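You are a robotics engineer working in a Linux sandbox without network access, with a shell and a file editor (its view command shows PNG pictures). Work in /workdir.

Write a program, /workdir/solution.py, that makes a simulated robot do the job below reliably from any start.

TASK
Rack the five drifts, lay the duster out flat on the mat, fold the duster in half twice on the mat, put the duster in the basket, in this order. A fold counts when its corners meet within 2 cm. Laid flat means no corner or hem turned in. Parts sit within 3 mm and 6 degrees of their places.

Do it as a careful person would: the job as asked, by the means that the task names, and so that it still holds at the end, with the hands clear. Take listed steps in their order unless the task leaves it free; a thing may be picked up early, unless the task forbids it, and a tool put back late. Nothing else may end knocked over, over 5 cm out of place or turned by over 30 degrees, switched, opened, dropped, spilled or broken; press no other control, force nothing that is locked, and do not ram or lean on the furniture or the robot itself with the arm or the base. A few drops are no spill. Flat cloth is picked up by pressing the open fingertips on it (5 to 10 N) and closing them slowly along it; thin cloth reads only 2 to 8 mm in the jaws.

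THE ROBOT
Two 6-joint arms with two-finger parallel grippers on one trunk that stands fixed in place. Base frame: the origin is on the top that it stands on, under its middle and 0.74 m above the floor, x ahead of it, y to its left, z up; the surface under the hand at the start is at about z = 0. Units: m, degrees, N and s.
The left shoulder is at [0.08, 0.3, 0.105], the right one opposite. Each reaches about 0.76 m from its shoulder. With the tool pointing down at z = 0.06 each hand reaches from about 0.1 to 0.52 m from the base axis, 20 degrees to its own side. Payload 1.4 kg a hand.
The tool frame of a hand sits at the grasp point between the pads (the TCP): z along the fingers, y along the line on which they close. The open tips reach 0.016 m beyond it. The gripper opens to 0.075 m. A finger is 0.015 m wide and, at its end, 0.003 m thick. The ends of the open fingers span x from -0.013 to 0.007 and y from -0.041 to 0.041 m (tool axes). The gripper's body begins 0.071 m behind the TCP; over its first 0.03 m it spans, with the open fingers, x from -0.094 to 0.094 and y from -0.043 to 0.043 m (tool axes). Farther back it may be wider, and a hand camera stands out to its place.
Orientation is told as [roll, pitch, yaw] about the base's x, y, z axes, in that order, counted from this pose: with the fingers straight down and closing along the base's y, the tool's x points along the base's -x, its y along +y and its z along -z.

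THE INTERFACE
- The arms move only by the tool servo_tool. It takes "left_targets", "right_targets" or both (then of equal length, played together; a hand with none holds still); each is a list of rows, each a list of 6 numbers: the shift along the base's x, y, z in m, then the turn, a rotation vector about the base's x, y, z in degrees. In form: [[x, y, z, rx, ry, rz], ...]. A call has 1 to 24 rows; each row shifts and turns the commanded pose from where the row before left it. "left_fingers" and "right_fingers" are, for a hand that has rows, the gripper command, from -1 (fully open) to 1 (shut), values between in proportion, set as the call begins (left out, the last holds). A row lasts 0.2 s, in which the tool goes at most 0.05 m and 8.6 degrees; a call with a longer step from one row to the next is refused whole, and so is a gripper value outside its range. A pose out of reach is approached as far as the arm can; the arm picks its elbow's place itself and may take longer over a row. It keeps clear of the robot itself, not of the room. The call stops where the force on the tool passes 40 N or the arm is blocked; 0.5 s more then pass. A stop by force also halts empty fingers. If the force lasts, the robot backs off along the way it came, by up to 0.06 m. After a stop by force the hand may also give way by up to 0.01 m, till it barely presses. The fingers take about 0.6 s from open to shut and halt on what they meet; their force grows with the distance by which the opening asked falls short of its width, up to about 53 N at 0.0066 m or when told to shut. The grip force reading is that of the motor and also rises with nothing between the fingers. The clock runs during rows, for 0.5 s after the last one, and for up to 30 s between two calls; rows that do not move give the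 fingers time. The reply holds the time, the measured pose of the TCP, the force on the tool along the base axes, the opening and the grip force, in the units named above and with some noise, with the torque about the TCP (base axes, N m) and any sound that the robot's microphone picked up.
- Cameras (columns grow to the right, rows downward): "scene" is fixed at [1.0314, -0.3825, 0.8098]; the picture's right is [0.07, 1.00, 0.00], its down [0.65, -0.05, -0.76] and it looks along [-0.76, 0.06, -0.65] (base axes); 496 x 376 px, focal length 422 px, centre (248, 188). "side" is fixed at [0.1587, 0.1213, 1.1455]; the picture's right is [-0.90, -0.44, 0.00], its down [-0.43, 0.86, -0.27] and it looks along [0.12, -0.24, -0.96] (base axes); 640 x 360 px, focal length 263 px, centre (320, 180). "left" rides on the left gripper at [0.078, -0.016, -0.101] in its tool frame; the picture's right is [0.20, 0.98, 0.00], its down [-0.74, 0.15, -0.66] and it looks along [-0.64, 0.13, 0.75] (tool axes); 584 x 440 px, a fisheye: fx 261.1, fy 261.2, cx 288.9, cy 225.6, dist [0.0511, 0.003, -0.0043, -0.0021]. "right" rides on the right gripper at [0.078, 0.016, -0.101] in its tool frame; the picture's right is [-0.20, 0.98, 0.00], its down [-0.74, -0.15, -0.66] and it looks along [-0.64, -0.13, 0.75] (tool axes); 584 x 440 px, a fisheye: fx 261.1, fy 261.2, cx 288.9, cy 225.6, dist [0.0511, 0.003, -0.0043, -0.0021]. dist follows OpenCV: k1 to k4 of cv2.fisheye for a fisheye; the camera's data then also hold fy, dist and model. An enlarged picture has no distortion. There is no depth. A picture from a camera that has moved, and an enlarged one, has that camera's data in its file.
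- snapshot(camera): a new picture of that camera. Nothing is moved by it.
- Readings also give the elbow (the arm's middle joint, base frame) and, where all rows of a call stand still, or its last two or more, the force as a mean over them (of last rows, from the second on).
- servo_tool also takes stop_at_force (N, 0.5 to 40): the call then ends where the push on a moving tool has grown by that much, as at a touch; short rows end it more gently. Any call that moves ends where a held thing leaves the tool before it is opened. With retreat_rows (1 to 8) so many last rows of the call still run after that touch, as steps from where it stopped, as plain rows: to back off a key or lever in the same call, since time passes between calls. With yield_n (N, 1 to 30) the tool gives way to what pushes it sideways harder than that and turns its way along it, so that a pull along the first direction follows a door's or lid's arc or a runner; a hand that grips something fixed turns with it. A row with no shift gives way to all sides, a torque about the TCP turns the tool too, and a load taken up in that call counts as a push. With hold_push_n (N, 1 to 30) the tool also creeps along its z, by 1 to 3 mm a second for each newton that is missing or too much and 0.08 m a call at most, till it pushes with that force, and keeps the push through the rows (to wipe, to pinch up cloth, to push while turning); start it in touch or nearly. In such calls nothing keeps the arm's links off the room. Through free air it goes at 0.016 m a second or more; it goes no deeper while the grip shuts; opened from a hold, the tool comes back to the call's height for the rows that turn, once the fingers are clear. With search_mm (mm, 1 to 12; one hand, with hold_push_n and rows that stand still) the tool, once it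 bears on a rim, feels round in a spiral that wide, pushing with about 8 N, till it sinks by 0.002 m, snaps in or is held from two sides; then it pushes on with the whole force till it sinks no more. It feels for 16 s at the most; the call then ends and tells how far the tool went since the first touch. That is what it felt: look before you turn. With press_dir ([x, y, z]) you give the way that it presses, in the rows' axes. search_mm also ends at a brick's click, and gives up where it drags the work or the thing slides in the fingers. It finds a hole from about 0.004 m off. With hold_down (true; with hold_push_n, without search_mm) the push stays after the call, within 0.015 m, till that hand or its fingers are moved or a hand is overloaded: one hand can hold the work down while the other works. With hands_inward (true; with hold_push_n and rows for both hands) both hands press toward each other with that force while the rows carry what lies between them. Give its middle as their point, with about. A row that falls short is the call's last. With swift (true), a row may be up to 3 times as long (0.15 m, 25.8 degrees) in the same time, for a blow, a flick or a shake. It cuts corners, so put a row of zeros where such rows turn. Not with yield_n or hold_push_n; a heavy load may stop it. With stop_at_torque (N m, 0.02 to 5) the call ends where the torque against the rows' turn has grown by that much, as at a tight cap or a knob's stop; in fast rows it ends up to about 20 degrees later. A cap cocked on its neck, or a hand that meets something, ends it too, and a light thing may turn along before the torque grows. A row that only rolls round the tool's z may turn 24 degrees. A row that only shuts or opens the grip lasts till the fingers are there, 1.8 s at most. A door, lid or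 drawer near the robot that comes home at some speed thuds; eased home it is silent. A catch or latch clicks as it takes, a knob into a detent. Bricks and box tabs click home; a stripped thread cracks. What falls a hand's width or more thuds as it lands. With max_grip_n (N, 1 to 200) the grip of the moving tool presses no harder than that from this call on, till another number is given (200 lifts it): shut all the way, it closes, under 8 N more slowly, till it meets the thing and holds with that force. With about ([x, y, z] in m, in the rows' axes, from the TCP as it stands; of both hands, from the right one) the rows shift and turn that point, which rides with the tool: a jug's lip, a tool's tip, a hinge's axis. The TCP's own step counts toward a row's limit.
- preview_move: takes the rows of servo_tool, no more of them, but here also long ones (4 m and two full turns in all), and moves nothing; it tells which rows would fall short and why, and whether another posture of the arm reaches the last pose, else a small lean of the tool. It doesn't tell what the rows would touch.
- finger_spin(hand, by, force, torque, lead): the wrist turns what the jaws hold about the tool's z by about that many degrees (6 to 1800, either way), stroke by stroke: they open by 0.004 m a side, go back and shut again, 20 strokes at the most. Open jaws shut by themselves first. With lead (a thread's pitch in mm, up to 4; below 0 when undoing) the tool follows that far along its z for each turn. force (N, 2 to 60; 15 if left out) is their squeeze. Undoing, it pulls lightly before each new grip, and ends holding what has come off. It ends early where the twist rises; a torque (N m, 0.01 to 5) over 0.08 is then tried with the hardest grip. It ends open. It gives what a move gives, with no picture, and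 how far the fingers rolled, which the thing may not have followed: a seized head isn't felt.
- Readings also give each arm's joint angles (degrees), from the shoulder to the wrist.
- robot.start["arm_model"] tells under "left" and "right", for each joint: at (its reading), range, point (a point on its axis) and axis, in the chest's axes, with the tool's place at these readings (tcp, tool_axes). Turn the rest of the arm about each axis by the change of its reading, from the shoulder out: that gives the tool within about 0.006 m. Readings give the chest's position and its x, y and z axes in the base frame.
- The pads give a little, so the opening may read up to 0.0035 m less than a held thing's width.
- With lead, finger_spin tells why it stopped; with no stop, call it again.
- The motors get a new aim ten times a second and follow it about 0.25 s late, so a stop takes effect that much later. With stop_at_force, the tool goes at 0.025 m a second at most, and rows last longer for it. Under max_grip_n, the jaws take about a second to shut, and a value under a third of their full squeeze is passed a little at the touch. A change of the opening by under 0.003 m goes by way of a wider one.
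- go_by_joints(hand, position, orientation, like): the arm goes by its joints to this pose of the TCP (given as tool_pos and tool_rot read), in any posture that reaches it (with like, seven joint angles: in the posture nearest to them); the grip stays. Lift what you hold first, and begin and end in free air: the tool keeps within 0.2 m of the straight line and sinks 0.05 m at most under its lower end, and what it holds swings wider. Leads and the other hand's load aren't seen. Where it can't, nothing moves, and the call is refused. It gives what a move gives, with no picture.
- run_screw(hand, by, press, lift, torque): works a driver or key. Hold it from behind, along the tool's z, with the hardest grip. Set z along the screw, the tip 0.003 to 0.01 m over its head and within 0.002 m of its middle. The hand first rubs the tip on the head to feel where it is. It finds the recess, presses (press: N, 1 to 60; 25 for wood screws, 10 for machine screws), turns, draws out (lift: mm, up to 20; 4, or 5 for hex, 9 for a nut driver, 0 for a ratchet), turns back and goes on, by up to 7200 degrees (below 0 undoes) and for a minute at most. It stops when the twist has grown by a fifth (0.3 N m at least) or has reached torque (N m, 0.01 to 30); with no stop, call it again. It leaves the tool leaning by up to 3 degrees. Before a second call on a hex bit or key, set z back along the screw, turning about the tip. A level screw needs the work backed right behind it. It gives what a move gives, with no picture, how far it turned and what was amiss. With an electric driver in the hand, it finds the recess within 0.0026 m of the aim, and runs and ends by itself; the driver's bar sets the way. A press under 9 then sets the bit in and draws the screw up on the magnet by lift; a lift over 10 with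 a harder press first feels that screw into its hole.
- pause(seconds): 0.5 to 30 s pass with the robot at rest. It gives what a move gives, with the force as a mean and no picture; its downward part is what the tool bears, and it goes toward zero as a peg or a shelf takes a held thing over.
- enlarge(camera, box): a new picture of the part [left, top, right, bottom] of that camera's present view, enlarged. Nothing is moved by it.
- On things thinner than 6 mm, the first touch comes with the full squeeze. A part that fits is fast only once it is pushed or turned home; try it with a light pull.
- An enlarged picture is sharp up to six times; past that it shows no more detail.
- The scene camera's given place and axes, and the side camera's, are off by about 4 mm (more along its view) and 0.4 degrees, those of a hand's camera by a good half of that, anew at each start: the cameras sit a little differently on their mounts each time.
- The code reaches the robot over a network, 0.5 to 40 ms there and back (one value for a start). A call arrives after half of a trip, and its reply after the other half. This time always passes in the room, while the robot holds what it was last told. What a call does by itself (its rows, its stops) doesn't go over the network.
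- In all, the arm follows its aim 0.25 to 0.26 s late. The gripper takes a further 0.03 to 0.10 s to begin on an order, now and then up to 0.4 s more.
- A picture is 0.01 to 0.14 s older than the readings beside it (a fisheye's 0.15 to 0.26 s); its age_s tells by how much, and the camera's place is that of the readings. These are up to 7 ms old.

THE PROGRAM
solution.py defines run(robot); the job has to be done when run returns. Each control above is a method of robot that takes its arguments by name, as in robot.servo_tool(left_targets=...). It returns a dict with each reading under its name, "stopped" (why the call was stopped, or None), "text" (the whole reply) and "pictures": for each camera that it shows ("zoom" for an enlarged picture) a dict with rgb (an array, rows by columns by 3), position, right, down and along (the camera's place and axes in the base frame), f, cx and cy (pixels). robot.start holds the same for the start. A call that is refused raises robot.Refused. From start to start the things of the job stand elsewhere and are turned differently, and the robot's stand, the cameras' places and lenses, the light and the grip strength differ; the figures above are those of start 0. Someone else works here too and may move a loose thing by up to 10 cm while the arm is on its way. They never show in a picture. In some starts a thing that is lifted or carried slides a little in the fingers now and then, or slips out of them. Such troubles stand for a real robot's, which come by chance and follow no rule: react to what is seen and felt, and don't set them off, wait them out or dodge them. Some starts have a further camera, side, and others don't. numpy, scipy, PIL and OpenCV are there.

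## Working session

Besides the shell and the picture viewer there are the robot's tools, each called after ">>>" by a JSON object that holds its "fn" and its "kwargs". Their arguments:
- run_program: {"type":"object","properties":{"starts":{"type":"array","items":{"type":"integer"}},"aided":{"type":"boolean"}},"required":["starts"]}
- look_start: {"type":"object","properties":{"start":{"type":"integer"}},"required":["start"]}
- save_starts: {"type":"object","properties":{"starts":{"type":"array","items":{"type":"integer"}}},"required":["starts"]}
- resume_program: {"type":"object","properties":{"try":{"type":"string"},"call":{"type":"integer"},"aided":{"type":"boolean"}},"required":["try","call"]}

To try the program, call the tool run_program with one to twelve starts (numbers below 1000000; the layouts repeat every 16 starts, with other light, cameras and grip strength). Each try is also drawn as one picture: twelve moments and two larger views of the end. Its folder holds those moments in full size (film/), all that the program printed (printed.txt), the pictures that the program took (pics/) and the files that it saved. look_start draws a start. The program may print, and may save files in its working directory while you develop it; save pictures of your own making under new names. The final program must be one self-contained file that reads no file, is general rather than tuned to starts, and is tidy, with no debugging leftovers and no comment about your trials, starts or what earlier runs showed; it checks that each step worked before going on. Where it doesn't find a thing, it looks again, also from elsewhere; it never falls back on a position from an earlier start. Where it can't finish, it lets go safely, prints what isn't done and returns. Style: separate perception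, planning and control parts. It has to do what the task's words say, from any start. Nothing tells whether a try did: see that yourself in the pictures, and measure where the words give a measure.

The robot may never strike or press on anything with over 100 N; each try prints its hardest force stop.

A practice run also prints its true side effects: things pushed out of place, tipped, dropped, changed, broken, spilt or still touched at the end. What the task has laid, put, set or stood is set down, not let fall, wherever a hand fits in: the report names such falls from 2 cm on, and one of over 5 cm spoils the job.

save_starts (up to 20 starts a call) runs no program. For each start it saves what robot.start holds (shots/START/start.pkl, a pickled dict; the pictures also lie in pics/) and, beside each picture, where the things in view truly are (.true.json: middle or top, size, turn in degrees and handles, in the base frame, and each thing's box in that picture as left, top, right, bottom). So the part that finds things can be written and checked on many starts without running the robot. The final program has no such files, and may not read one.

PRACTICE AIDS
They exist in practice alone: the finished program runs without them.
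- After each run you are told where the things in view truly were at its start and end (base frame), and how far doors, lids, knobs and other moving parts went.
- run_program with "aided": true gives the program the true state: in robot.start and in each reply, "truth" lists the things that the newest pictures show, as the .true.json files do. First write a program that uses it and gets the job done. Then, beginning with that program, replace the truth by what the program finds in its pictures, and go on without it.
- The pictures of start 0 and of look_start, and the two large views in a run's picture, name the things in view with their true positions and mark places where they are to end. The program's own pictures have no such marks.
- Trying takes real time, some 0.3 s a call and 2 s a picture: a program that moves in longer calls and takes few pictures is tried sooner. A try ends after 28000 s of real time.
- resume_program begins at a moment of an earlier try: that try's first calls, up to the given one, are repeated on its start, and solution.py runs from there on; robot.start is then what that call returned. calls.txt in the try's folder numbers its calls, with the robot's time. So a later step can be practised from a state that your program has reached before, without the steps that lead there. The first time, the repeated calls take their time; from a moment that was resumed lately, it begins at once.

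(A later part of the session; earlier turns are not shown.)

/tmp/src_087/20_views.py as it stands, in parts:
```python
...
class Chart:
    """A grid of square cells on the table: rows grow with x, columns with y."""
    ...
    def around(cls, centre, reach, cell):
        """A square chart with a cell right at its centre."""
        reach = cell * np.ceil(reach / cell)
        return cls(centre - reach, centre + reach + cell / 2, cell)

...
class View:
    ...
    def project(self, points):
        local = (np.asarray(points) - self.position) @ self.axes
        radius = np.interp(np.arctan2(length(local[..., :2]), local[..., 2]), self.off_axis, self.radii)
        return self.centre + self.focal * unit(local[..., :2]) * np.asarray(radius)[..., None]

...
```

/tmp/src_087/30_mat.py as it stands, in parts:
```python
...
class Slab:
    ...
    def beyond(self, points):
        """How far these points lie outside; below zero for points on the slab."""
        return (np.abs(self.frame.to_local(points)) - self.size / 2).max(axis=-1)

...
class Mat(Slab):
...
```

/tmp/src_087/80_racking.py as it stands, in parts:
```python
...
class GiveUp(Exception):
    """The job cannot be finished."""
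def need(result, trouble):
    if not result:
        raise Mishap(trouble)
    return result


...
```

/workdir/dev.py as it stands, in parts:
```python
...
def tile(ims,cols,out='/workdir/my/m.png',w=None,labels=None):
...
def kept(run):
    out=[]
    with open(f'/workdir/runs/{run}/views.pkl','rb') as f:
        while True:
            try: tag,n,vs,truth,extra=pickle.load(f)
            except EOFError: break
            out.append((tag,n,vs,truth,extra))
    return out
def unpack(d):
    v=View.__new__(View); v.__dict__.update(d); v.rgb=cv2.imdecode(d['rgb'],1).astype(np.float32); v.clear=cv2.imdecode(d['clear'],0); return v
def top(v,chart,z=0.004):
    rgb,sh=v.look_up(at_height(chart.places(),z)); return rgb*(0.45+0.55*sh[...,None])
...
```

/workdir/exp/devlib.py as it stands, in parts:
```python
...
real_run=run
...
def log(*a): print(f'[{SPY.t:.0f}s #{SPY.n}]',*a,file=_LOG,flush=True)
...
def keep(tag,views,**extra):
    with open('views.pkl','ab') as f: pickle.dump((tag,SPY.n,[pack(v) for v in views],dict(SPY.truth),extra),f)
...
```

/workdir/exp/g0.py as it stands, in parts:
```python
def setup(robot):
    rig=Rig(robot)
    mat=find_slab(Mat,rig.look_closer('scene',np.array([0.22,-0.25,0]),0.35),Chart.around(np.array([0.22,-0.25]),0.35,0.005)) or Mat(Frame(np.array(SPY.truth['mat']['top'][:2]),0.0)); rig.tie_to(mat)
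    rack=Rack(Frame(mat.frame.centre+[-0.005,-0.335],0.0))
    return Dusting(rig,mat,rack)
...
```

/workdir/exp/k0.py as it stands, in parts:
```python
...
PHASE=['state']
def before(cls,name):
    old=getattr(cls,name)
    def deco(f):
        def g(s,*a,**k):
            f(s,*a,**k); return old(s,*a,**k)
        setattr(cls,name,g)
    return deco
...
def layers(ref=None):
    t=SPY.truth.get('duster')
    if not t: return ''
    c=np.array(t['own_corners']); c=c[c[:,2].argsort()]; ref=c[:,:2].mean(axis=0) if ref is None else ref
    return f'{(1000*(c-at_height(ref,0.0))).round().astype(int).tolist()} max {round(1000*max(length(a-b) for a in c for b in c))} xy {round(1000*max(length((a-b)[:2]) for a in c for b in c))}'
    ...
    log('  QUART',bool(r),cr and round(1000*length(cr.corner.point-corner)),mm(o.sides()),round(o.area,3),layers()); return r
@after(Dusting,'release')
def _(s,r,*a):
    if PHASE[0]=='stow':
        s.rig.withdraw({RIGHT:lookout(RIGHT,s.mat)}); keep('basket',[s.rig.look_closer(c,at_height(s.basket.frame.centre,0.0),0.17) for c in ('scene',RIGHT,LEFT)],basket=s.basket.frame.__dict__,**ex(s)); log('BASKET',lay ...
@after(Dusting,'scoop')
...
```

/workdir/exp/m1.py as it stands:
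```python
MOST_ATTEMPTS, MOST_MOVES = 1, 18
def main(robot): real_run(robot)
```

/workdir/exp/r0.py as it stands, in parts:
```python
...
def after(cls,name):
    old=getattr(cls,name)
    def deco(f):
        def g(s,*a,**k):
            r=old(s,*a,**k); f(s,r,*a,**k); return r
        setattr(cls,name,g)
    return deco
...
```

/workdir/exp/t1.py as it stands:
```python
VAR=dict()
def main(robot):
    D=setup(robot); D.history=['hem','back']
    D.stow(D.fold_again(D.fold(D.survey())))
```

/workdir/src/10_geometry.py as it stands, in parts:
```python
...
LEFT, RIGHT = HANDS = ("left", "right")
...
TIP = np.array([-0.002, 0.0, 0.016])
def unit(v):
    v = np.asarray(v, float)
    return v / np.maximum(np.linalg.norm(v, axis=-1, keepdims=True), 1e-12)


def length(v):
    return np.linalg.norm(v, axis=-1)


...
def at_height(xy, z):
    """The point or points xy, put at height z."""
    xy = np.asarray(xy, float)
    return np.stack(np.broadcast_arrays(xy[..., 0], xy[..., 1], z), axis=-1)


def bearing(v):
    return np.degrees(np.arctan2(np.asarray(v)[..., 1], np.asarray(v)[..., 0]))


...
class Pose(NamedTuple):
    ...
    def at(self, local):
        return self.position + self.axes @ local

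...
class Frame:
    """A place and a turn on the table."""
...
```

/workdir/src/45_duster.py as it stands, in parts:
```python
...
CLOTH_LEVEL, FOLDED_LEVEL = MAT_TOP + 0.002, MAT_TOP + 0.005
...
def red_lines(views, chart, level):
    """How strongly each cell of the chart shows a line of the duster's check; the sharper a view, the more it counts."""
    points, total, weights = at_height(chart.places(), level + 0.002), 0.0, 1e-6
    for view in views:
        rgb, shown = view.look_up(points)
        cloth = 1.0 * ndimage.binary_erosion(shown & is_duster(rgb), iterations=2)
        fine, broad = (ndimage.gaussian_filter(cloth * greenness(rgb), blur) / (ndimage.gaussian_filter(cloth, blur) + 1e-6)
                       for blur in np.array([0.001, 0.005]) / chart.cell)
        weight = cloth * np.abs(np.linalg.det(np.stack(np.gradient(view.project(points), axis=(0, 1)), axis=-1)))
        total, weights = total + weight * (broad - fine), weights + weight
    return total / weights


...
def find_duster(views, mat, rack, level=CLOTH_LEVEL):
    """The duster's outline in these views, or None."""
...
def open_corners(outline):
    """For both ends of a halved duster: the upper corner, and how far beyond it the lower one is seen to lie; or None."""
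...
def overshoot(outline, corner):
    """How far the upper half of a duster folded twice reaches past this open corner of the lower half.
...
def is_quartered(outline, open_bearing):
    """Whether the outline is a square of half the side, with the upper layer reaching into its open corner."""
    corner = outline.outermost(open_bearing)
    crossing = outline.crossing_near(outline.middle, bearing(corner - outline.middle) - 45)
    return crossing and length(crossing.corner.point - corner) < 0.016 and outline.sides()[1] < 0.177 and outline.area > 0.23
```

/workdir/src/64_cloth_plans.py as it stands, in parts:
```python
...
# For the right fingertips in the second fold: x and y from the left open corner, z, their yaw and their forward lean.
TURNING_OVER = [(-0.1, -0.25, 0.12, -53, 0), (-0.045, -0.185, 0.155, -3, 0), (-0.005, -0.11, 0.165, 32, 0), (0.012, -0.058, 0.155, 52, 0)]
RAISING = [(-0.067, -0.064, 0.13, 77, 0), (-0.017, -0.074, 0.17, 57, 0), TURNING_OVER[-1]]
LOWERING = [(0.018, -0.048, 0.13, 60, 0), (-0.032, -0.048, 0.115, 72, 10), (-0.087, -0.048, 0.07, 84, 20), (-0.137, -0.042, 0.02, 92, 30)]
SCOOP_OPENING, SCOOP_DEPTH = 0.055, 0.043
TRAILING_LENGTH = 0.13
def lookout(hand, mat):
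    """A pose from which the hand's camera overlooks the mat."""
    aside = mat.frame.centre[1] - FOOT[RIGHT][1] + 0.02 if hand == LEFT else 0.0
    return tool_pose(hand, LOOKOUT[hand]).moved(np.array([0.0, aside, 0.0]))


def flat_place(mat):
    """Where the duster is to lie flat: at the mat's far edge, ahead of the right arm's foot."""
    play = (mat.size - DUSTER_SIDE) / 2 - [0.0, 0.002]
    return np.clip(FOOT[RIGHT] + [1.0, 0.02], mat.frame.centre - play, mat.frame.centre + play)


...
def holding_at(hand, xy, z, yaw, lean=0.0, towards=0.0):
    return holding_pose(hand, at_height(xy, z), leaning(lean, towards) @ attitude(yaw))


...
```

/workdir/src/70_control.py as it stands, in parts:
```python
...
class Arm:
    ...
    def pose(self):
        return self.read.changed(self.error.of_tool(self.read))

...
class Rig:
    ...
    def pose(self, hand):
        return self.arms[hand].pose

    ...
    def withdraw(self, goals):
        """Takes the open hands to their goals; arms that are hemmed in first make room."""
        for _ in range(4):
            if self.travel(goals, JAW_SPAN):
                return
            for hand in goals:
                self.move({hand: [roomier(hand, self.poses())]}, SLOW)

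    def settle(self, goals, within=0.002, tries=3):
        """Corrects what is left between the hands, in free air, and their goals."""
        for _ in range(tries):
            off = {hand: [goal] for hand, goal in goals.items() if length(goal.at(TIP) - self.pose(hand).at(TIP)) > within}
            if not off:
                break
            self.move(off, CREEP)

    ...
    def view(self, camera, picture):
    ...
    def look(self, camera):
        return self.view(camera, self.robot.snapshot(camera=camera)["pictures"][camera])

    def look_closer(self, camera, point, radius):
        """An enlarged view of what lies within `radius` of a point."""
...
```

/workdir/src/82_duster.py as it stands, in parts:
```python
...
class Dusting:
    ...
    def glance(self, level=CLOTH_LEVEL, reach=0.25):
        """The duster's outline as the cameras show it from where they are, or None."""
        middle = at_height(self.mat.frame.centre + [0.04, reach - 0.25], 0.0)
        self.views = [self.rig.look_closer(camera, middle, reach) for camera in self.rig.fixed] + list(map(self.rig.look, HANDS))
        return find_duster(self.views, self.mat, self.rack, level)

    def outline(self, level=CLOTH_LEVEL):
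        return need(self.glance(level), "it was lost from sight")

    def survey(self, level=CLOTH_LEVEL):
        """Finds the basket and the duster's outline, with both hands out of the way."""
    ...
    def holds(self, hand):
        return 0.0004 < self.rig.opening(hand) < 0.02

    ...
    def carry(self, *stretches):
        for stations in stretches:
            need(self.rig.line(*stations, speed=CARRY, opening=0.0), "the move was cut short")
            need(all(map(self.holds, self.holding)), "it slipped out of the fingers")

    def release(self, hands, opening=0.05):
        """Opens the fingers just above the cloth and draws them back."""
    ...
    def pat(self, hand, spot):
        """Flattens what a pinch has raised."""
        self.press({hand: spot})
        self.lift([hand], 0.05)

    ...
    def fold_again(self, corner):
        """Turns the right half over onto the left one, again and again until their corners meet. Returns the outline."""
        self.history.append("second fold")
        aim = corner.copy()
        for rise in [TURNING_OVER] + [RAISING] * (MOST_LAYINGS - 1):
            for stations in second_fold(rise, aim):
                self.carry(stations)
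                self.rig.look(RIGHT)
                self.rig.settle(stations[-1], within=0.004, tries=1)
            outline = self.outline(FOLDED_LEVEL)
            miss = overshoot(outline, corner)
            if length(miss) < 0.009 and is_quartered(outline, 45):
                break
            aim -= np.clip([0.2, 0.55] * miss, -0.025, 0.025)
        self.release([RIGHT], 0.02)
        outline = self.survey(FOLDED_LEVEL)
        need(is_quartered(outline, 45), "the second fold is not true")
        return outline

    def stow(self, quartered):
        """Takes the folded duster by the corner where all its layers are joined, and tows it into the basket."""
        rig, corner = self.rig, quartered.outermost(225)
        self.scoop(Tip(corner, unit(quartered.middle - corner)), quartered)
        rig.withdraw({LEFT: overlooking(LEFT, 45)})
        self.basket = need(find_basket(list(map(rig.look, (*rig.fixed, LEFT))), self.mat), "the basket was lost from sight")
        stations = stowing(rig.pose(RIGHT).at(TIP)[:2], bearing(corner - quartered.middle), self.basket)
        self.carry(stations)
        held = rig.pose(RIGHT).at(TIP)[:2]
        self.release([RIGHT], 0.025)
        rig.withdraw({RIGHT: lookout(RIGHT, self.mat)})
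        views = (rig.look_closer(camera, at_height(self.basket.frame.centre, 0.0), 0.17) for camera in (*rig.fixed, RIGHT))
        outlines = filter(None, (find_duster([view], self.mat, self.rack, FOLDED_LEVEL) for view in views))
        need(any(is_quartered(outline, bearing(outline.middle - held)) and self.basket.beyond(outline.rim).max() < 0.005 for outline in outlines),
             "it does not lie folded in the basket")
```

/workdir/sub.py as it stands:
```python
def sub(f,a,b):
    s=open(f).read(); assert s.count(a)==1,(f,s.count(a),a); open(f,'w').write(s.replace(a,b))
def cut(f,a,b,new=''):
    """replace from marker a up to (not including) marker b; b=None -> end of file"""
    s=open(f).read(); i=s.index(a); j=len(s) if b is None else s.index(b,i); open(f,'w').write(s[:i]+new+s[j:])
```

```bash
cd /workdir && cat > folds <<'E'
#!/bin/bash
# ./folds N cols w : fold logs + top views of the last N runs (or R="run ..." ./folds)
cd /workdir; R=${R:-$(ls runs | tail -$1)}
for r in $R; do echo $r; grep -e OPEN -e OVER -e QUART -e BASKET -e SCOOPED -e "SAY [^r]" -e STOPPED -e Error -e PATTED runs/$r/log.txt | cut -c1-150 | sed 's/, /,/g'; done
python3 - <<F
from dev import *
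I=[];L=[]
for run in """$R""".split():
    for tag,n,vs,tr,ex in kept(run):
        if tag in ('fold','fold_again','basket'):
            c=flat_place(Mat(Frame(**ex['mat']))); ch=Chart.around(ex['basket']['centre'] if tag=='basket' else c+[0.06,0.0 if tag=='fold' else 0.08],0.18 if tag=='fold' else 0.14,0.001)
            I.append(top(unpack(vs[0]),ch,0.008)); L.append(f'{run[9:]} #{n} {tag}')
        elif tag=='z': I.append(unpack(vs[0]).rgb); L.append(f'{run[9:]} #{n}')
tile(I,${2:-6},w=${3:-260},labels=L)
F
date
E
chmod +x folds; ./folds 2
```

```text
088_start102
[578s #34]   OPEN 0 [0.4,3.4] true [-1.0,-2.0,-6.0] upper err [5.8,-4.2]
[578s #34]   OPEN 1 [1.5,3.4] true [0.0,0.0,-5.0] upper err [2.1,-6.3]
[589s #43]   OVER [0.0,6.3] crease 6.3 [[-3,5,4],[-6,6,7],[-16,6,8],[-4,2,19]] max 17 xy 13
[589s #43]   QUART False 37 [157.5,165.0] 0.235 [[4,0,4],[1,1,7],[-9,1,8],[3,-3,19]] max 17 xy 13
[598s #52]   OVER [0.0,6.3] crease 6.3 [[-3,5,4],[-6,6,7],[-18,7,7],[-3,-1,20]] max 21 xy 17
[598s #52]   QUART False 33 [159.0,168.0] 0.244 [[5,1,4],[2,2,7],[-10,3,7],[5,-5,20]] max 21 xy 17
[606s #60]   OVER [0.0,6.3] crease 6.3 [[-3,5,4],[-6,6,7],[-20,6,8],[-5,-3,20]] max 21 xy 17
[606s #60]   QUART False 36 [159.3,170.3] 0.245 [[5,2,4],[2,3,7],[-12,3,8],[3,-7,20]] max 21 xy 17
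[613s #68]   OVER [0.0,0.3] crease 0.3 [[-3,5,4],[-5,6,7],[-24,5,9],[-6,-3,20]] max 23 xy 21
[613s #68]   QUART False 36 [160.5,169.5] 0.246 [[7,2,4],[5,3,7],[-15,2,9],[4,-6,20]] max 23 xy 21
[620s #76]   OVER [0.0,3.3] crease 3.3 [[-3,5,4],[-5,6,7],[-20,5,8],[-3,-4,20]] max 23 xy 19
[620s #76]   QUART False 34 [159.0,169.5] 0.248 [[5,2,4],[3,3,7],[-12,2,8],[5,-7,20]] max 23 xy 19
[633s #86]   QUART True 8 [163.5,169.5] 0.254 [[5,2,4],[3,3,7],[-12,2,8],[5,-7,19]] max 22 xy 19
[654s #100] SCOOPED [[6,2,4],[4,4,7],[-10,2,7],[1,-6,21]] max 20 xy 16
[675s #115] BASKET [[1,3,5],[5,4,10],[3,8,11],[-8,-16,18]] max 27 xy 26
[677s #117]   QUART False 7 [161.9,180.8] 0.261 [[1,3,5],[5,4,10],[3,8,11],[-8,-16,18]] max 27 xy 26
[677s #118]   QUART True 7 [159.6,175.8] 0.254 [[1,3,5],[5,4,10],[3,8,11],[-8,-16,18]] max 27 xy 26
089_start117
[508s #34]   OPEN 0 [13.8,12.1] true [20.0,33.0,-7.0] upper err [1.5,-0.9]
[508s #34]   OPEN 1 [1.7,13.6] true [-12.0,9.0,-8.0] upper err [6.3,-8.7]
[508s #34] SAY CRASH Mishap('the first fold is not true') [('main',2348),('g',2284),('fold',2124),('need',1768)]
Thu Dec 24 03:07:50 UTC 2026
```

View /workdir/my/m.png

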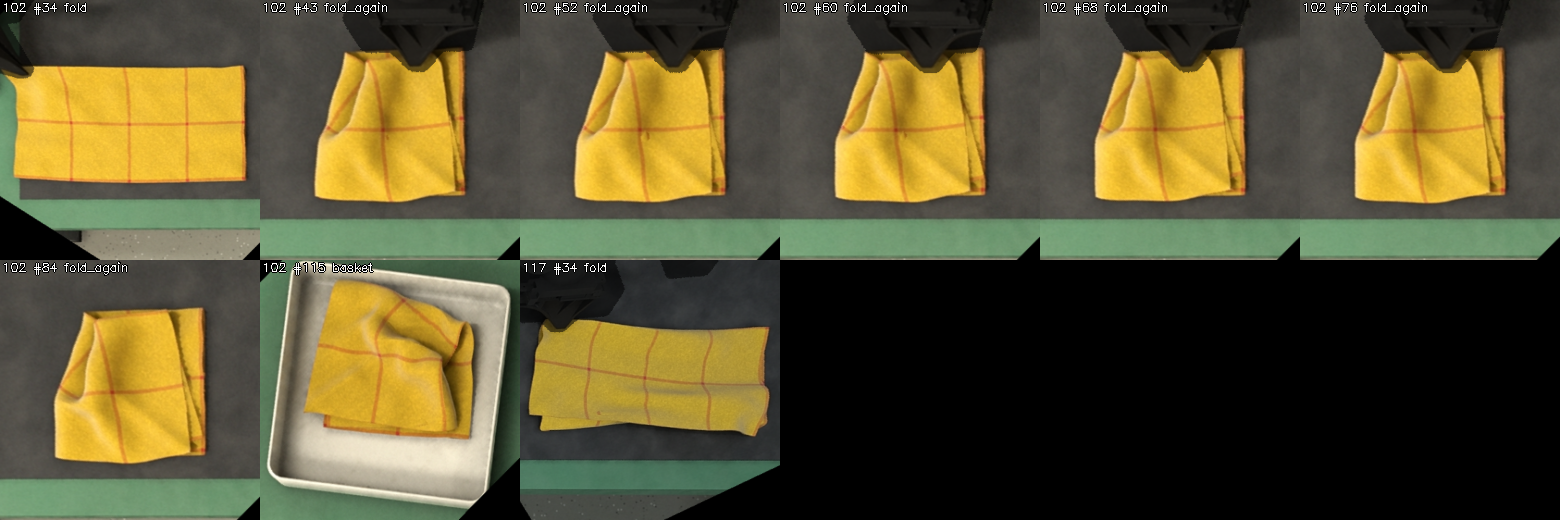

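```bash
cd /workdir
grep -e MOVED -e " down " -e shut -e "STATE TRUE" -e press runs/089_start117/log.txt runs/088_start102/log.txt | cut -c19-220 | head -12; python3 - <<'F'
from dev import *
K=[k for k in kept('078_start102') if k[0]=='z']
I=[unpack(k[2][0]).rgb for k in K[0:16:2]]; L=[k[1] for k in K[0:16:2]]
K=kept('089_start117'); I+=[top(unpack(K[0][2][0]),Chart.around(np.array([0.275,-0.28]),0.2,0.001))[30:-60]]+[unpack(k[2][0]).rgb for k in K if k[0]=='tip']; L+=['117']*3
tile(I,4,w=380,labels=L)
F
```

```text
log.txt:[472s #8] STATE TRUE [[0.131, -0.13, 0.012], [0.443, -0.136, 0.008], [0.434, -0.452, 0.006], [0.123, -0.439, 0.006]] 1.0 0.013
log.txt:[472s #10] MOVED fold True {'left': ([288.4, -157.1], -91, 20, 0.055, 17), 'right': ([281.9, -426.6], -92, 0, 0.055, 7)}
log.txt:[484s #18]   down {'left': ([287.8, -157.6, 11.4], 0.1), 'right': ([279.3, -424.6, 5.2], -0.7)}
log.txt:[486s #23]   press {'left': ([287.0, -156.5, 8.3], 7.8, -0.3), 'right': ([281.3, -425.3, 4.5], 11.0, -0.6)}
log.txt:[494s #25]   shut {'left': (0.0022, 58.8), 'right': (0.0024, 18.3)}
log.txt:[508s #34] STATE TRUE [[0.388, -0.128, 0.004], [0.4, -0.137, 0.012], [0.37, -0.448, 0.011], [0.39, -0.415, 0.004]] 0.46 0.03
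log.txt:[541s #8] STATE TRUE [[0.445, -0.101, 0.004], [0.127, -0.115, 0.004], [0.144, -0.428, 0.009], [0.459, -0.415, 0.002]] 1.0 0.01
log.txt:[541s #10] MOVED fold True {'left': ([291.2, -135.6], -86, 15, 0.055, 14), 'right': ([306.1, -405.2], -88, 0, 0.055, 7)}
log.txt:[554s #18]   down {'left': ([291.4, -134.1, 7.3], -0.1), 'right': ([303.6, -403.9, 7.4], -0.2)}
log.txt:[556s #23]   press {'left': ([291.3, -134.1, 7.2], 9.4, -0.1), 'right': ([304.4, -402.9, 8.0], 10.8, -0.3)}
log.txt:[564s #25]   shut {'left': (0.0026, 9.4), 'right': (0.0022, 55.0)}
log.txt:[578s #34] STATE TRUE [[0.404, -0.109, 0.009], [0.404, -0.109, 0.004], [0.399, -0.428, 0.004], [0.4, -0.426, 0.01]] 0.49 0.038
```

View /workdir/my/m.png

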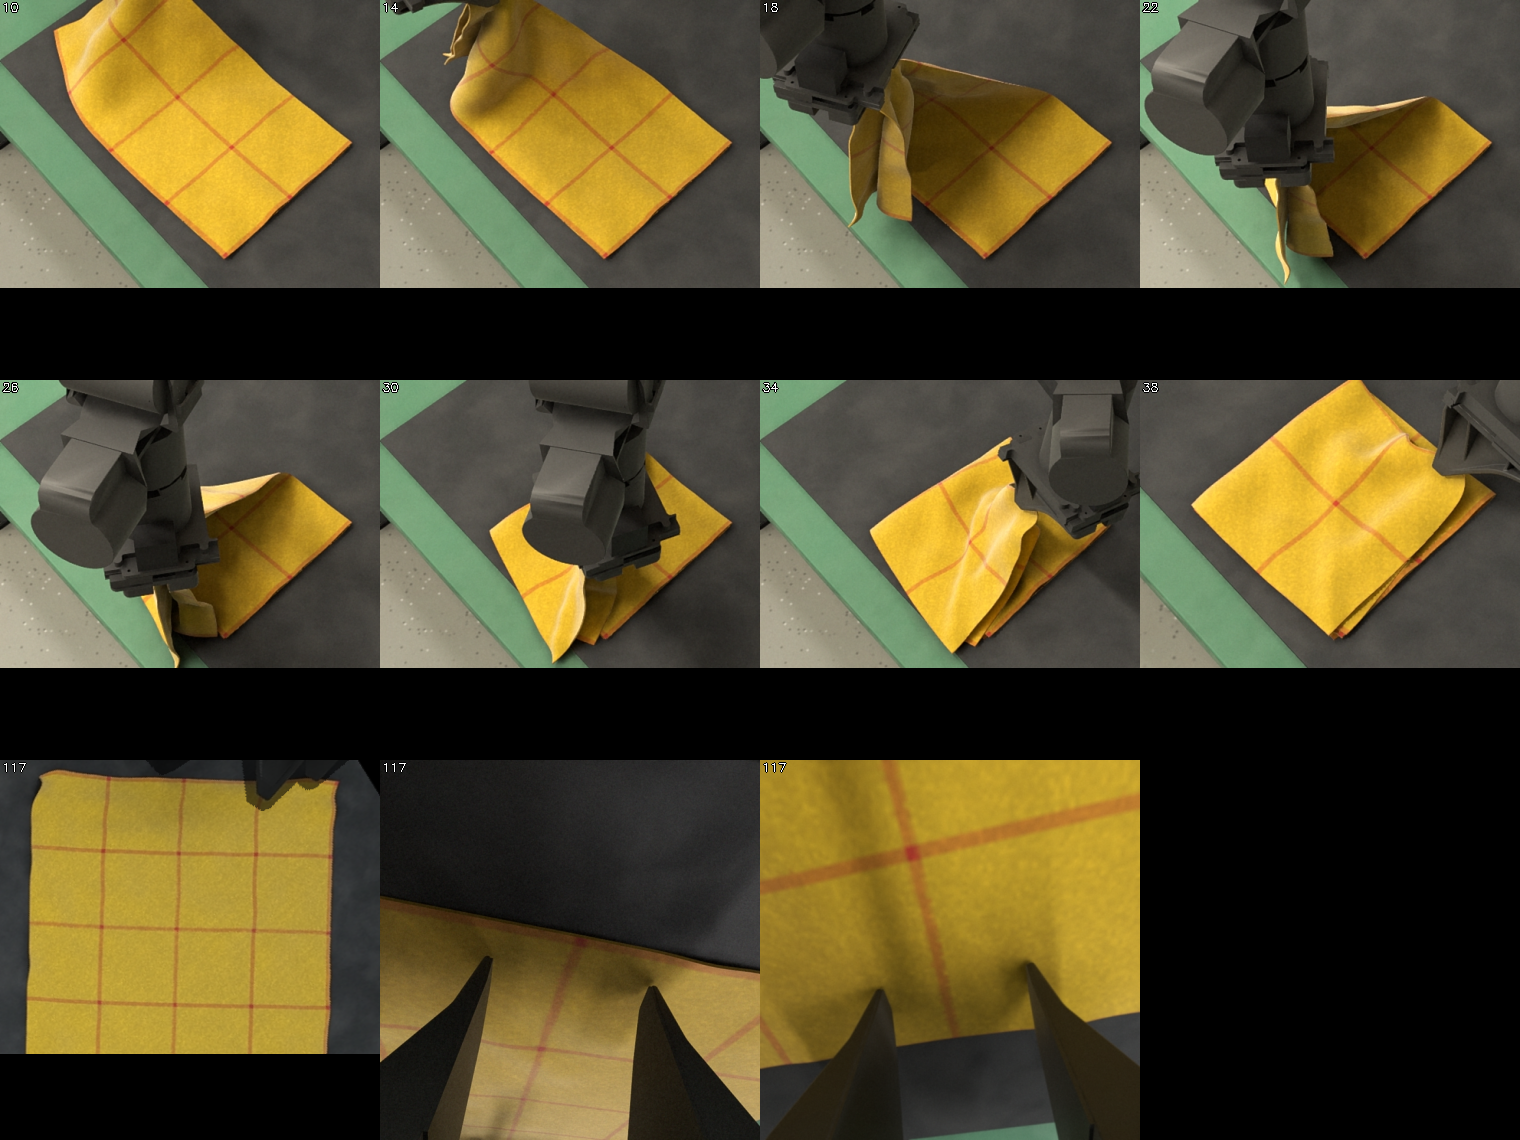

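```bash
cd /workdir && python3 - <<'F'
from sub import *
f='src/45_duster.py'
sub(f,'''shows a line of the duster's check; the sharper a view, the more it counts."""''','''shows a line of the duster's check; sharp and steep views count most."""''')
sub(f,'''        weight = cloth * np.abs(np.linalg.det(np.stack(np.gradient(view.project(points), axis=(0, 1)), axis=-1)))
''','''        pixels = np.abs(np.linalg.det(np.stack(np.gradient(view.project(points), chart.cell, axis=(0, 1)), axis=-1)))
        slant = length(points[..., :2] - view.position[:2]) / view.position[2]
        weight = cloth * pixels / (1 + pixels * (0.002 * slant) ** 2)
''')
open('exp/t2.py','w').write('''VAR=dict()
def main(robot):
    D=setup(robot); rig=D.rig; D.holding={RIGHT}; PHASE[0]='x'; log('SAY',VAR)
    upper,shift=open_corners(D.outline())[1]; corner=upper.point+shift/2; PHASE[0]='fold_again'
    for way in VAR['ways']:
        for part in way:
            st=[{RIGHT:holding_at(RIGHT,corner+[x,y],*r)} for x,y,*r in part]; D.carry(st); rig.look(RIGHT); rig.settle(st[-1],0.004,1)
        o=D.outline(FOLDED_LEVEL); overshoot(o,corner); is_quartered(o,45)
    D.release([RIGHT],0.02); o=D.survey(FOLDED_LEVEL); is_quartered(o,45)
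    if VAR.get('pat'):
        D.pat(RIGHT,corner-VAR['pat']); o=D.survey(FOLDED_LEVEL); is_quartered(o,45)
''')
F
./var t2 "pat=0.025,ways=[[TURNING_OVER,[(0.018,-0.046,0.13,60,0),(-0.032,-0.05,0.115,72,10),(-0.085,-0.075,0.07,84,20),(-0.12,-0.06,0.035,88,30),(-0.135,-0.028,0.02,92,30)]]]"
```

```text
(no output)
```

>>> {"fn": "resume_program", "kwargs": {"try": "088_start102", "call": 435, "aided": true}}

```text
start 102: the program ran to its end; ended at 626 s after 42 calls; force stops 0; side effects: none; picture: runs/090_start102/film.png
truly, at the start (base frame, m): red bearing drift middle [0.347, -0.655, 0.025], turned -113.0 degrees; purple bearing drift middle [0.392, -0.455, 0.025], turned -76.0 degrees; blue bearing drift middle [0.327, -0.498, 0.025], turned 173.0 degrees; green bearing drift middle [0.408, -0.546, 0.025], turned 87.0 degrees; orange bearing drift middle [0.295, -0.696, 0.025], turned -63.0 degrees; duster middle [0.183, -0.155, 0.027], its own corners [[0.144, -0.205, 0.004], [0.087, -0.149, 0.005], [0.217, -0.168, 0.067], [0.267, -0.205, 0.004]], 19% lying open; mat top [0.22, -0.2, 0.003], turned 90.0 degrees; cloth basket top [0.261, 0.221, 0.004], turned 83.0 degrees; basket middle [0.261, 0.221, 0.02], turned 83.0 degrees; clipboard middle [-0.105, -0.62, 0.009], turned 176.0 degrees
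truly, at the end (base frame, m): red bearing drift middle [0.227, -0.583, 0.033], turned -121.0 degrees; purple bearing drift middle [0.227, -0.535, 0.033], turned -101.0 degrees; blue bearing drift middle [0.227, -0.487, 0.033], turned 162.0 degrees; green bearing drift middle [0.175, -0.563, 0.033], turned 62.0 degrees; orange bearing drift middle [0.175, -0.507, 0.033], turned -43.0 degrees; duster middle [0.331, -0.183, 0.009], its own corners [[0.403, -0.108, 0.007], [0.404, -0.109, 0.004], [0.411, -0.109, 0.014], [0.381, -0.107, 0.007]], 25% lying open; mat top [0.22, -0.2, 0.003], turned 90.0 degrees; cloth basket top [0.261, 0.221, 0.004], turned 83.0 degrees; basket middle [0.261, 0.221, 0.02], turned 83.0 degrees
real 65 cpu 6
```

```bash
cd /workdir && ./var t2 "pat=0.025,ways=[[[(-0.1,-0.25,0.12,-53,0),(-0.06,-0.185,0.155,-3,10),(-0.035,-0.11,0.165,32,25),(-0.02,-0.052,0.15,55,35)],[(-0.02,-0.042,0.125,65,35),(-0.05,-0.04,0.1,75,35),(-0.095,-0.038,0.06,84,30),(-0.135,-0.03,0.02,92,30)]]]"
```

```text
(no output)
```

>>> {"fn": "resume_program", "kwargs": {"try": "088_start102", "call": 435, "aided": true}}

```text
start 102: the program ran to its end; ended at 626 s after 42 calls; force stops 0; side effects: none; picture: runs/091_start102/film.png
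truly, at the start (base frame, m): red bearing drift middle [0.347, -0.655, 0.025], turned -113.0 degrees; purple bearing drift middle [0.392, -0.455, 0.025], turned -76.0 degrees; blue bearing drift middle [0.327, -0.498, 0.025], turned 173.0 degrees; green bearing drift middle [0.408, -0.546, 0.025], turned 87.0 degrees; orange bearing drift middle [0.295, -0.696, 0.025], turned -63.0 degrees; duster middle [0.183, -0.155, 0.027], its own corners [[0.144, -0.205, 0.004], [0.087, -0.149, 0.005], [0.217, -0.168, 0.067], [0.267, -0.205, 0.004]], 19% lying open; mat top [0.22, -0.2, 0.003], turned 90.0 degrees; cloth basket top [0.261, 0.221, 0.004], turned 83.0 degrees; basket middle [0.261, 0.221, 0.02], turned 83.0 degrees; clipboard middle [-0.105, -0.62, 0.009], turned 176.0 degrees
truly, at the end (base frame, m): red bearing drift middle [0.227, -0.583, 0.033], turned -121.0 degrees; purple bearing drift middle [0.227, -0.535, 0.033], turned -101.0 degrees; blue bearing drift middle [0.227, -0.487, 0.033], turned 162.0 degrees; green bearing drift middle [0.175, -0.563, 0.033], turned 62.0 degrees; orange bearing drift middle [0.175, -0.507, 0.033], turned -43.0 degrees; duster middle [0.33, -0.187, 0.007], its own corners [[0.404, -0.108, 0.007], [0.404, -0.109, 0.004], [0.403, -0.115, 0.014], [0.396, -0.112, 0.008]], 26% lying open; mat top [0.22, -0.2, 0.003], turned 90.0 degrees; cloth basket top [0.261, 0.221, 0.004], turned 83.0 degrees; basket middle [0.261, 0.221, 0.02], turned 83.0 degrees
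real 66 cpu 6
```

```bash
cd /workdir && ./folds 2
```

```text
090_start102
[578s #3] SAY {'pat': 0.025,'ways': [[[(-0.1,-0.25,0.12,-53,0),(-0.045,-0.185,0.155,-3,0),(-0.005,-0.11,0.165,32,0),(0.012,-0.058,0.
[578s #7]   OPEN 0 [2.0,3.0] true [-1.0,-2.0,-6.0] upper err [2.2,-4.5]
[578s #7]   OPEN 1 [2.8,3.0] true [0.0,0.0,-5.0] upper err [1.4,-6.6]
[592s #17]   OVER [7.0,1.3] crease 1.4 [[-3,5,4],[-4,6,7],[-26,7,7],[1,6,15]] max 28 xy 27
[592s #17]   QUART True 3 [162.0,163.5] 0.267 [[5,-1,4],[4,0,7],[-18,1,7],[9,0,15]] max 28 xy 27
[605s #27]   QUART True 5 [159.6,164.3] 0.262 [[5,-1,4],[4,0,7],[-18,1,7],[10,0,15]] max 29 xy 28
[626s #42]   QUART True 4 [159.7,165.2] 0.263 [[4,-1,4],[3,0,7],[-19,1,7],[11,-1,14]] max 31 xy 30
091_start102
[578s #3] SAY {'pat': 0.025,'ways': [[[(-0.1,-0.25,0.12,-53,0),(-0.06,-0.185,0.155,-3,10),(-0.035,-0.11,0.165,32,25),(-0.02,-0.052,0
[578s #7]   OPEN 0 [2.0,3.0] true [-1.0,-2.0,-6.0] upper err [1.9,-4.4]
[578s #7]   OPEN 1 [1.5,3.0] true [0.0,0.0,-5.0] upper err [1.9,-6.5]
[591s #17]   OVER [0.0,25.1] crease 25.1 [[-3,5,4],[-3,6,8],[-12,2,8],[-10,1,19]] max 17 xy 10
[591s #17]   QUART True 8 [153.4,164.3] 0.235 [[4,2,4],[4,3,8],[-5,-2,8],[-3,-3,19]] max 17 xy 10
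[604s #27]   QUART True 4 [161.6,163.6] 0.271 [[4,2,4],[4,3,8],[-5,-1,9],[-3,-3,19]] max 17 xy 10
[625s #42]   QUART True 4 [162.0,163.7] 0.27 [[2,2,4],[2,3,7],[-6,-1,8],[1,-4,14]] max 12 xy 9
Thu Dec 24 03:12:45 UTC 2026
```

View /workdir/my/m.png

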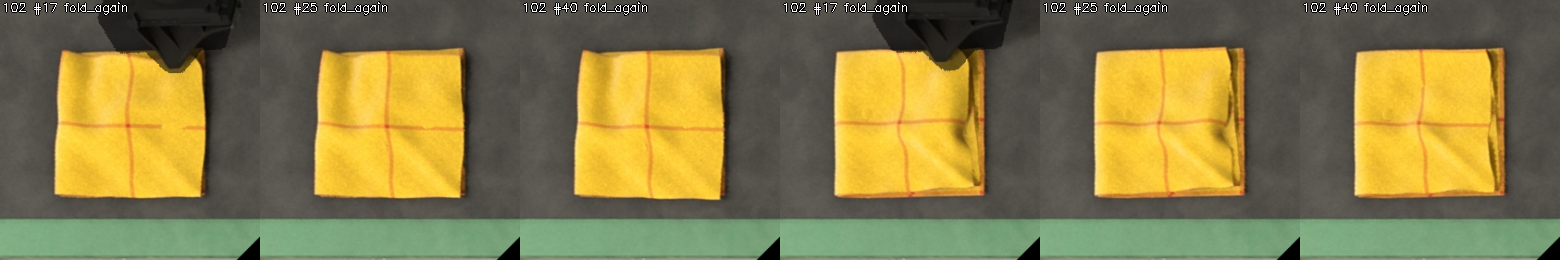

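```bash
cd /workdir
python3 - <<'F'
from sub import *
sub('src/82_duster.py','''        self.views = [self.rig.look_closer(camera, middle, reach) for camera in self.rig.fixed] + list(map(self.rig.look, HANDS))
''','''        self.views = [self.rig.look_closer(camera, middle, reach) for camera in self.rig.fixed]
        self.views += [self.rig.look(hand) for hand in HANDS if self.rig.pose(hand).at(TIP)[2] > 0.06]
''')
sub('exp/t2.py',"rig.settle(st[-1],0.004,1)","rig.settle(st[-1],0.004,1); keep('z',[rig.look_closer('scene',at_height(corner-[0.04,0.06],0.05),0.14)]); log('SAY',layers(corner))")
F
./var t2 "ways=[[[(-0.1,-0.25,0.12,-53,0),(-0.07,-0.185,0.15,-3,15),(-0.05,-0.11,0.16,35,35),(-0.04,-0.048,0.145,62,48)],[(-0.04,-0.038,0.115,72,48)],[(-0.065,-0.036,0.085,80,45)],[(-0.1,-0.034,0.05,86,38)],[(-0.135,-0.027,0.02,92,30)]],[[(-0.09,-0.05,0.1,80,30),(-0.045,-0.07,0.16,60,35),(-0.02,-0.052,0.15,55,35)],[(-0.02,-0.042,0.125,65,35)],[(-0.05,-0.04,0.1,75,35)],[(-0.095,-0.038,0.06,84,30)],[(-0.135,-0.03,0.02,92,30)]]]"
```

```text
(no output)
```

>>> {"fn": "resume_program", "kwargs": {"try": "088_start102", "call": 435, "aided": true}}

```text
start 102: the program ran to its end; ended at 623 s after 58 calls; force stops 0; side effects: none; picture: runs/092_start102/film.png
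truly, at the start (base frame, m): red bearing drift middle [0.347, -0.655, 0.025], turned -113.0 degrees; purple bearing drift middle [0.392, -0.455, 0.025], turned -76.0 degrees; blue bearing drift middle [0.327, -0.498, 0.025], turned 173.0 degrees; green bearing drift middle [0.408, -0.546, 0.025], turned 87.0 degrees; orange bearing drift middle [0.295, -0.696, 0.025], turned -63.0 degrees; duster middle [0.183, -0.155, 0.027], its own corners [[0.144, -0.205, 0.004], [0.087, -0.149, 0.005], [0.217, -0.168, 0.067], [0.267, -0.205, 0.004]], 19% lying open; mat top [0.22, -0.2, 0.003], turned 90.0 degrees; cloth basket top [0.261, 0.221, 0.004], turned 83.0 degrees; basket middle [0.261, 0.221, 0.02], turned 83.0 degrees; clipboard middle [-0.105, -0.62, 0.009], turned 176.0 degrees
truly, at the end (base frame, m): red bearing drift middle [0.227, -0.583, 0.033], turned -121.0 degrees; purple bearing drift middle [0.227, -0.535, 0.033], turned -101.0 degrees; blue bearing drift middle [0.227, -0.487, 0.033], turned 162.0 degrees; green bearing drift middle [0.175, -0.563, 0.033], turned 62.0 degrees; orange bearing drift middle [0.175, -0.507, 0.033], turned -43.0 degrees; duster middle [0.335, -0.182, 0.008], its own corners [[0.403, -0.108, 0.005], [0.404, -0.109, 0.004], [0.417, -0.109, 0.01], [0.404, -0.105, 0.006]], 26% lying open; mat top [0.22, -0.2, 0.003], turned 90.0 degrees; cloth basket top [0.261, 0.221, 0.004], turned 83.0 degrees; basket middle [0.261, 0.221, 0.02], turned 83.0 degrees
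real 82 cpu 7
```

```bash
cd /workdir && ./folds 1
```

```text
092_start102
[578s #3] SAY {'ways': [[[(-0.1,-0.25,0.12,-53,0),(-0.07,-0.185,0.15,-3,15),(-0.05,-0.11,0.16,35,35),(-0.04,-0.048,0.145,62,48)],[
[578s #6]   OPEN 0 [2.2,3.4] true [-1.0,-2.0,-6.0] upper err [2.9,-3.2]
[578s #6]   OPEN 1 [1.5,3.4] true [0.0,0.0,-5.0] upper err [2.0,-6.6]
[589s #11] SAY [[-3,5,4],[-3,5,9],[-23,-61,13],[2,-13,15]] max 70 xy 69
[592s #15] SAY [[-3,5,4],[8,-10,4],[-3,5,9],[-25,-49,14]] max 59 xy 58
[593s #18] SAY [[-3,5,4],[13,-10,4],[-26,-51,7],[-3,5,9]] max 61 xy 61
[594s #21] SAY [[-3,5,4],[14,-10,4],[-3,5,8],[-26,-51,9]] max 61 xy 61
[597s #25] SAY [[-3,5,4],[0,-2,7],[-26,-50,7],[-4,6,8]] max 60 xy 60
[597s #28]   OVER [0.0,13.0] crease 13.0 [[-3,5,4],[0,-2,7],[-26,-50,7],[-4,6,8]] max 60 xy 60
[597s #28]   QUART False 35 [154.5,168.0] 0.245 [[5,15,4],[8,8,7],[-18,-40,7],[4,16,8]] max 60 xy 60
[602s #32] SAY [[-3,5,4],[-4,6,9],[-15,-1,17],[11,1,20]] max 26 xy 26
[605s #36] SAY [[-3,5,4],[21,-2,4],[-4,6,7],[-11,2,9]] max 33 xy 32
[607s #39] SAY [[-3,5,4],[-4,6,7],[-10,2,9],[25,-4,20]] max 37 xy 36
[608s #42] SAY [[-3,5,4],[1,8,5],[-4,6,6],[20,1,14]] max 26 xy 25
[610s #45] SAY [[-3,5,4],[-5,6,5],[-3,9,6],[9,5,10]] max 15 xy 14
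[610s #48]   OVER [17.3,4.7] crease -5.0 [[-3,5,4],[-5,6,5],[-3,9,6],[10,5,10]] max 16 xy 15
[610s #48]   QUART True 8 [166.5,171.0] 0.263 [[-3,-1,4],[-5,0,5],[-3,3,6],[10,-1,10]] max 16 xy 15
[622s #58]   QUART True 8 [162.0,171.0] 0.267 [[-3,-1,4],[-4,0,5],[-3,3,6],[10,-1,10]] max 15 xy 14
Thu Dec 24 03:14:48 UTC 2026
```

View /workdir/my/m.png

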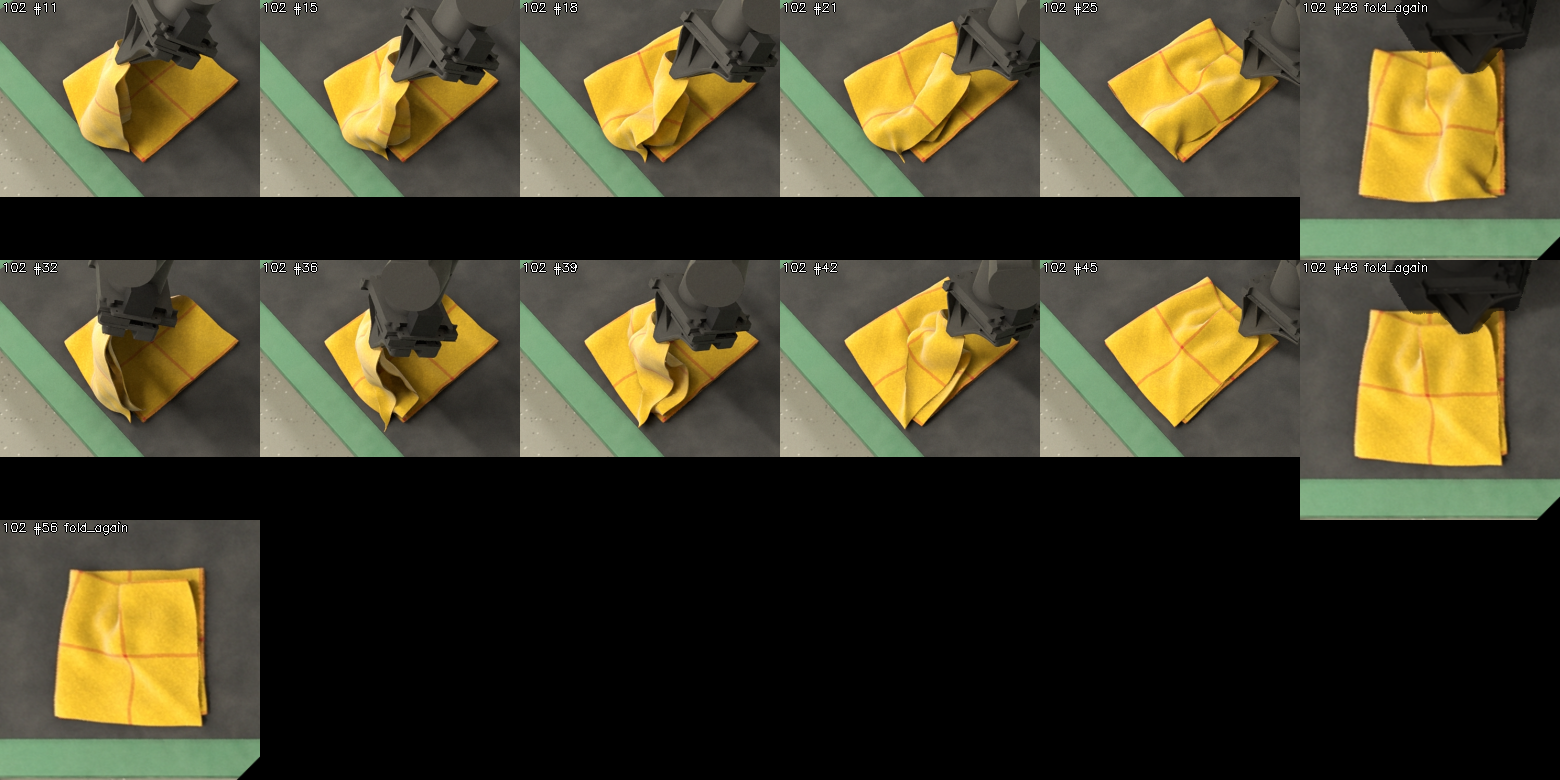

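```bash
cd /workdir && python3 - <<'F'
from sub import *
f='src/64_cloth_plans.py'
cut(f,'TURNING_OVER = ','SCOOP_OPENING','''TURNING_OVER = [(-0.1, -0.25, 0.12, -53, 0), (-0.055, -0.185, 0.16, -3, 10), (-0.025, -0.11, 0.172, 32, 25), (-0.017, -0.054, 0.158, 55, 35)]
RAISING = [(-0.09, -0.05, 0.1, 80, 30), (-0.04, -0.07, 0.168, 60, 35), TURNING_OVER[-1]]
LOWERING = [(-0.02, -0.043, 0.125, 65, 35), (-0.05, -0.042, 0.1, 75, 35), (-0.095, -0.044, 0.06, 84, 30), (-0.137, -0.029, 0.02, 92, 30)]
''')
f='src/82_duster.py'
sub(f,'[0.2, 0.55] * miss','0.55 * miss')
sub(f,'length(miss) < 0.009','length(miss) < 0.01')
sub(f,'''        self.release([RIGHT], 0.02)
''','''        self.release([RIGHT], 0.02)
        self.pat(RIGHT, corner - 0.025)
''')
cut(f,'        held = rig.pose(RIGHT)',None,'''        held = rig.pose(RIGHT).at(TIP)[:2]
        tail = unit(self.basket.frame.centre - held)
        self.release([RIGHT], 0.025)
        self.pat(RIGHT, held + 0.16 * tail)
        rig.withdraw({RIGHT: lookout(RIGHT, self.mat)})
        views = (rig.look_closer(camera, at_height(self.basket.frame.centre, 0.0), 0.17) for camera in (*rig.fixed, RIGHT))
        outlines = filter(None, (find_duster([view], self.mat, self.rack, FOLDED_LEVEL) for view in views))
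        need(any(is_quartered(outline, bearing(tail)) and self.basket.beyond(outline.rim).max() < 0.005 for outline in outlines),
             "it does not lie folded in the basket")
''')
f='exp/k0.py'
sub(f,"""@after(Dusting,'release')
def _(s,r,*a):
    if PHASE[0]=='stow':
        s.rig.withdraw({RIGHT:lookout(RIGHT,s.mat)}); keep""","""@before(Dusting,'pat')
def _(s,*a): s.rig.look('scene'); log('PATTED before',layers())
@after(Dusting,'pat')
def _(s,r,*a):
    if PHASE[0]=='stow':
        s.rig.withdraw({RIGHT:lookout(RIGHT,s.mat)}); keep""")
open('exp/m1.py','w').write('''def main(robot): real_run(robot)
@before(Dusting,'survey')
def _(s,*a):
    if SPY.t>1150 and PHASE[0]=='state': raise GiveUp('time')
''')
F
./mk r0 g0 k0 m1; python3 lint.py u | head; timeout 300 python3 fake.py 3 SKIP=1 | tail -3
```

```text
unused ['show', '_', '_', '_', '_', 'setup', 'racked', 'corner_tips', 'peek', '_', '_', '_', '_', '_', '_', '_', '_', '_', '_', '_', 'on_level', '_']
Not done: racking the drifts and folding the duster and putting it in the basket (not all the drifts would go in).
real 52 cpu 53
```

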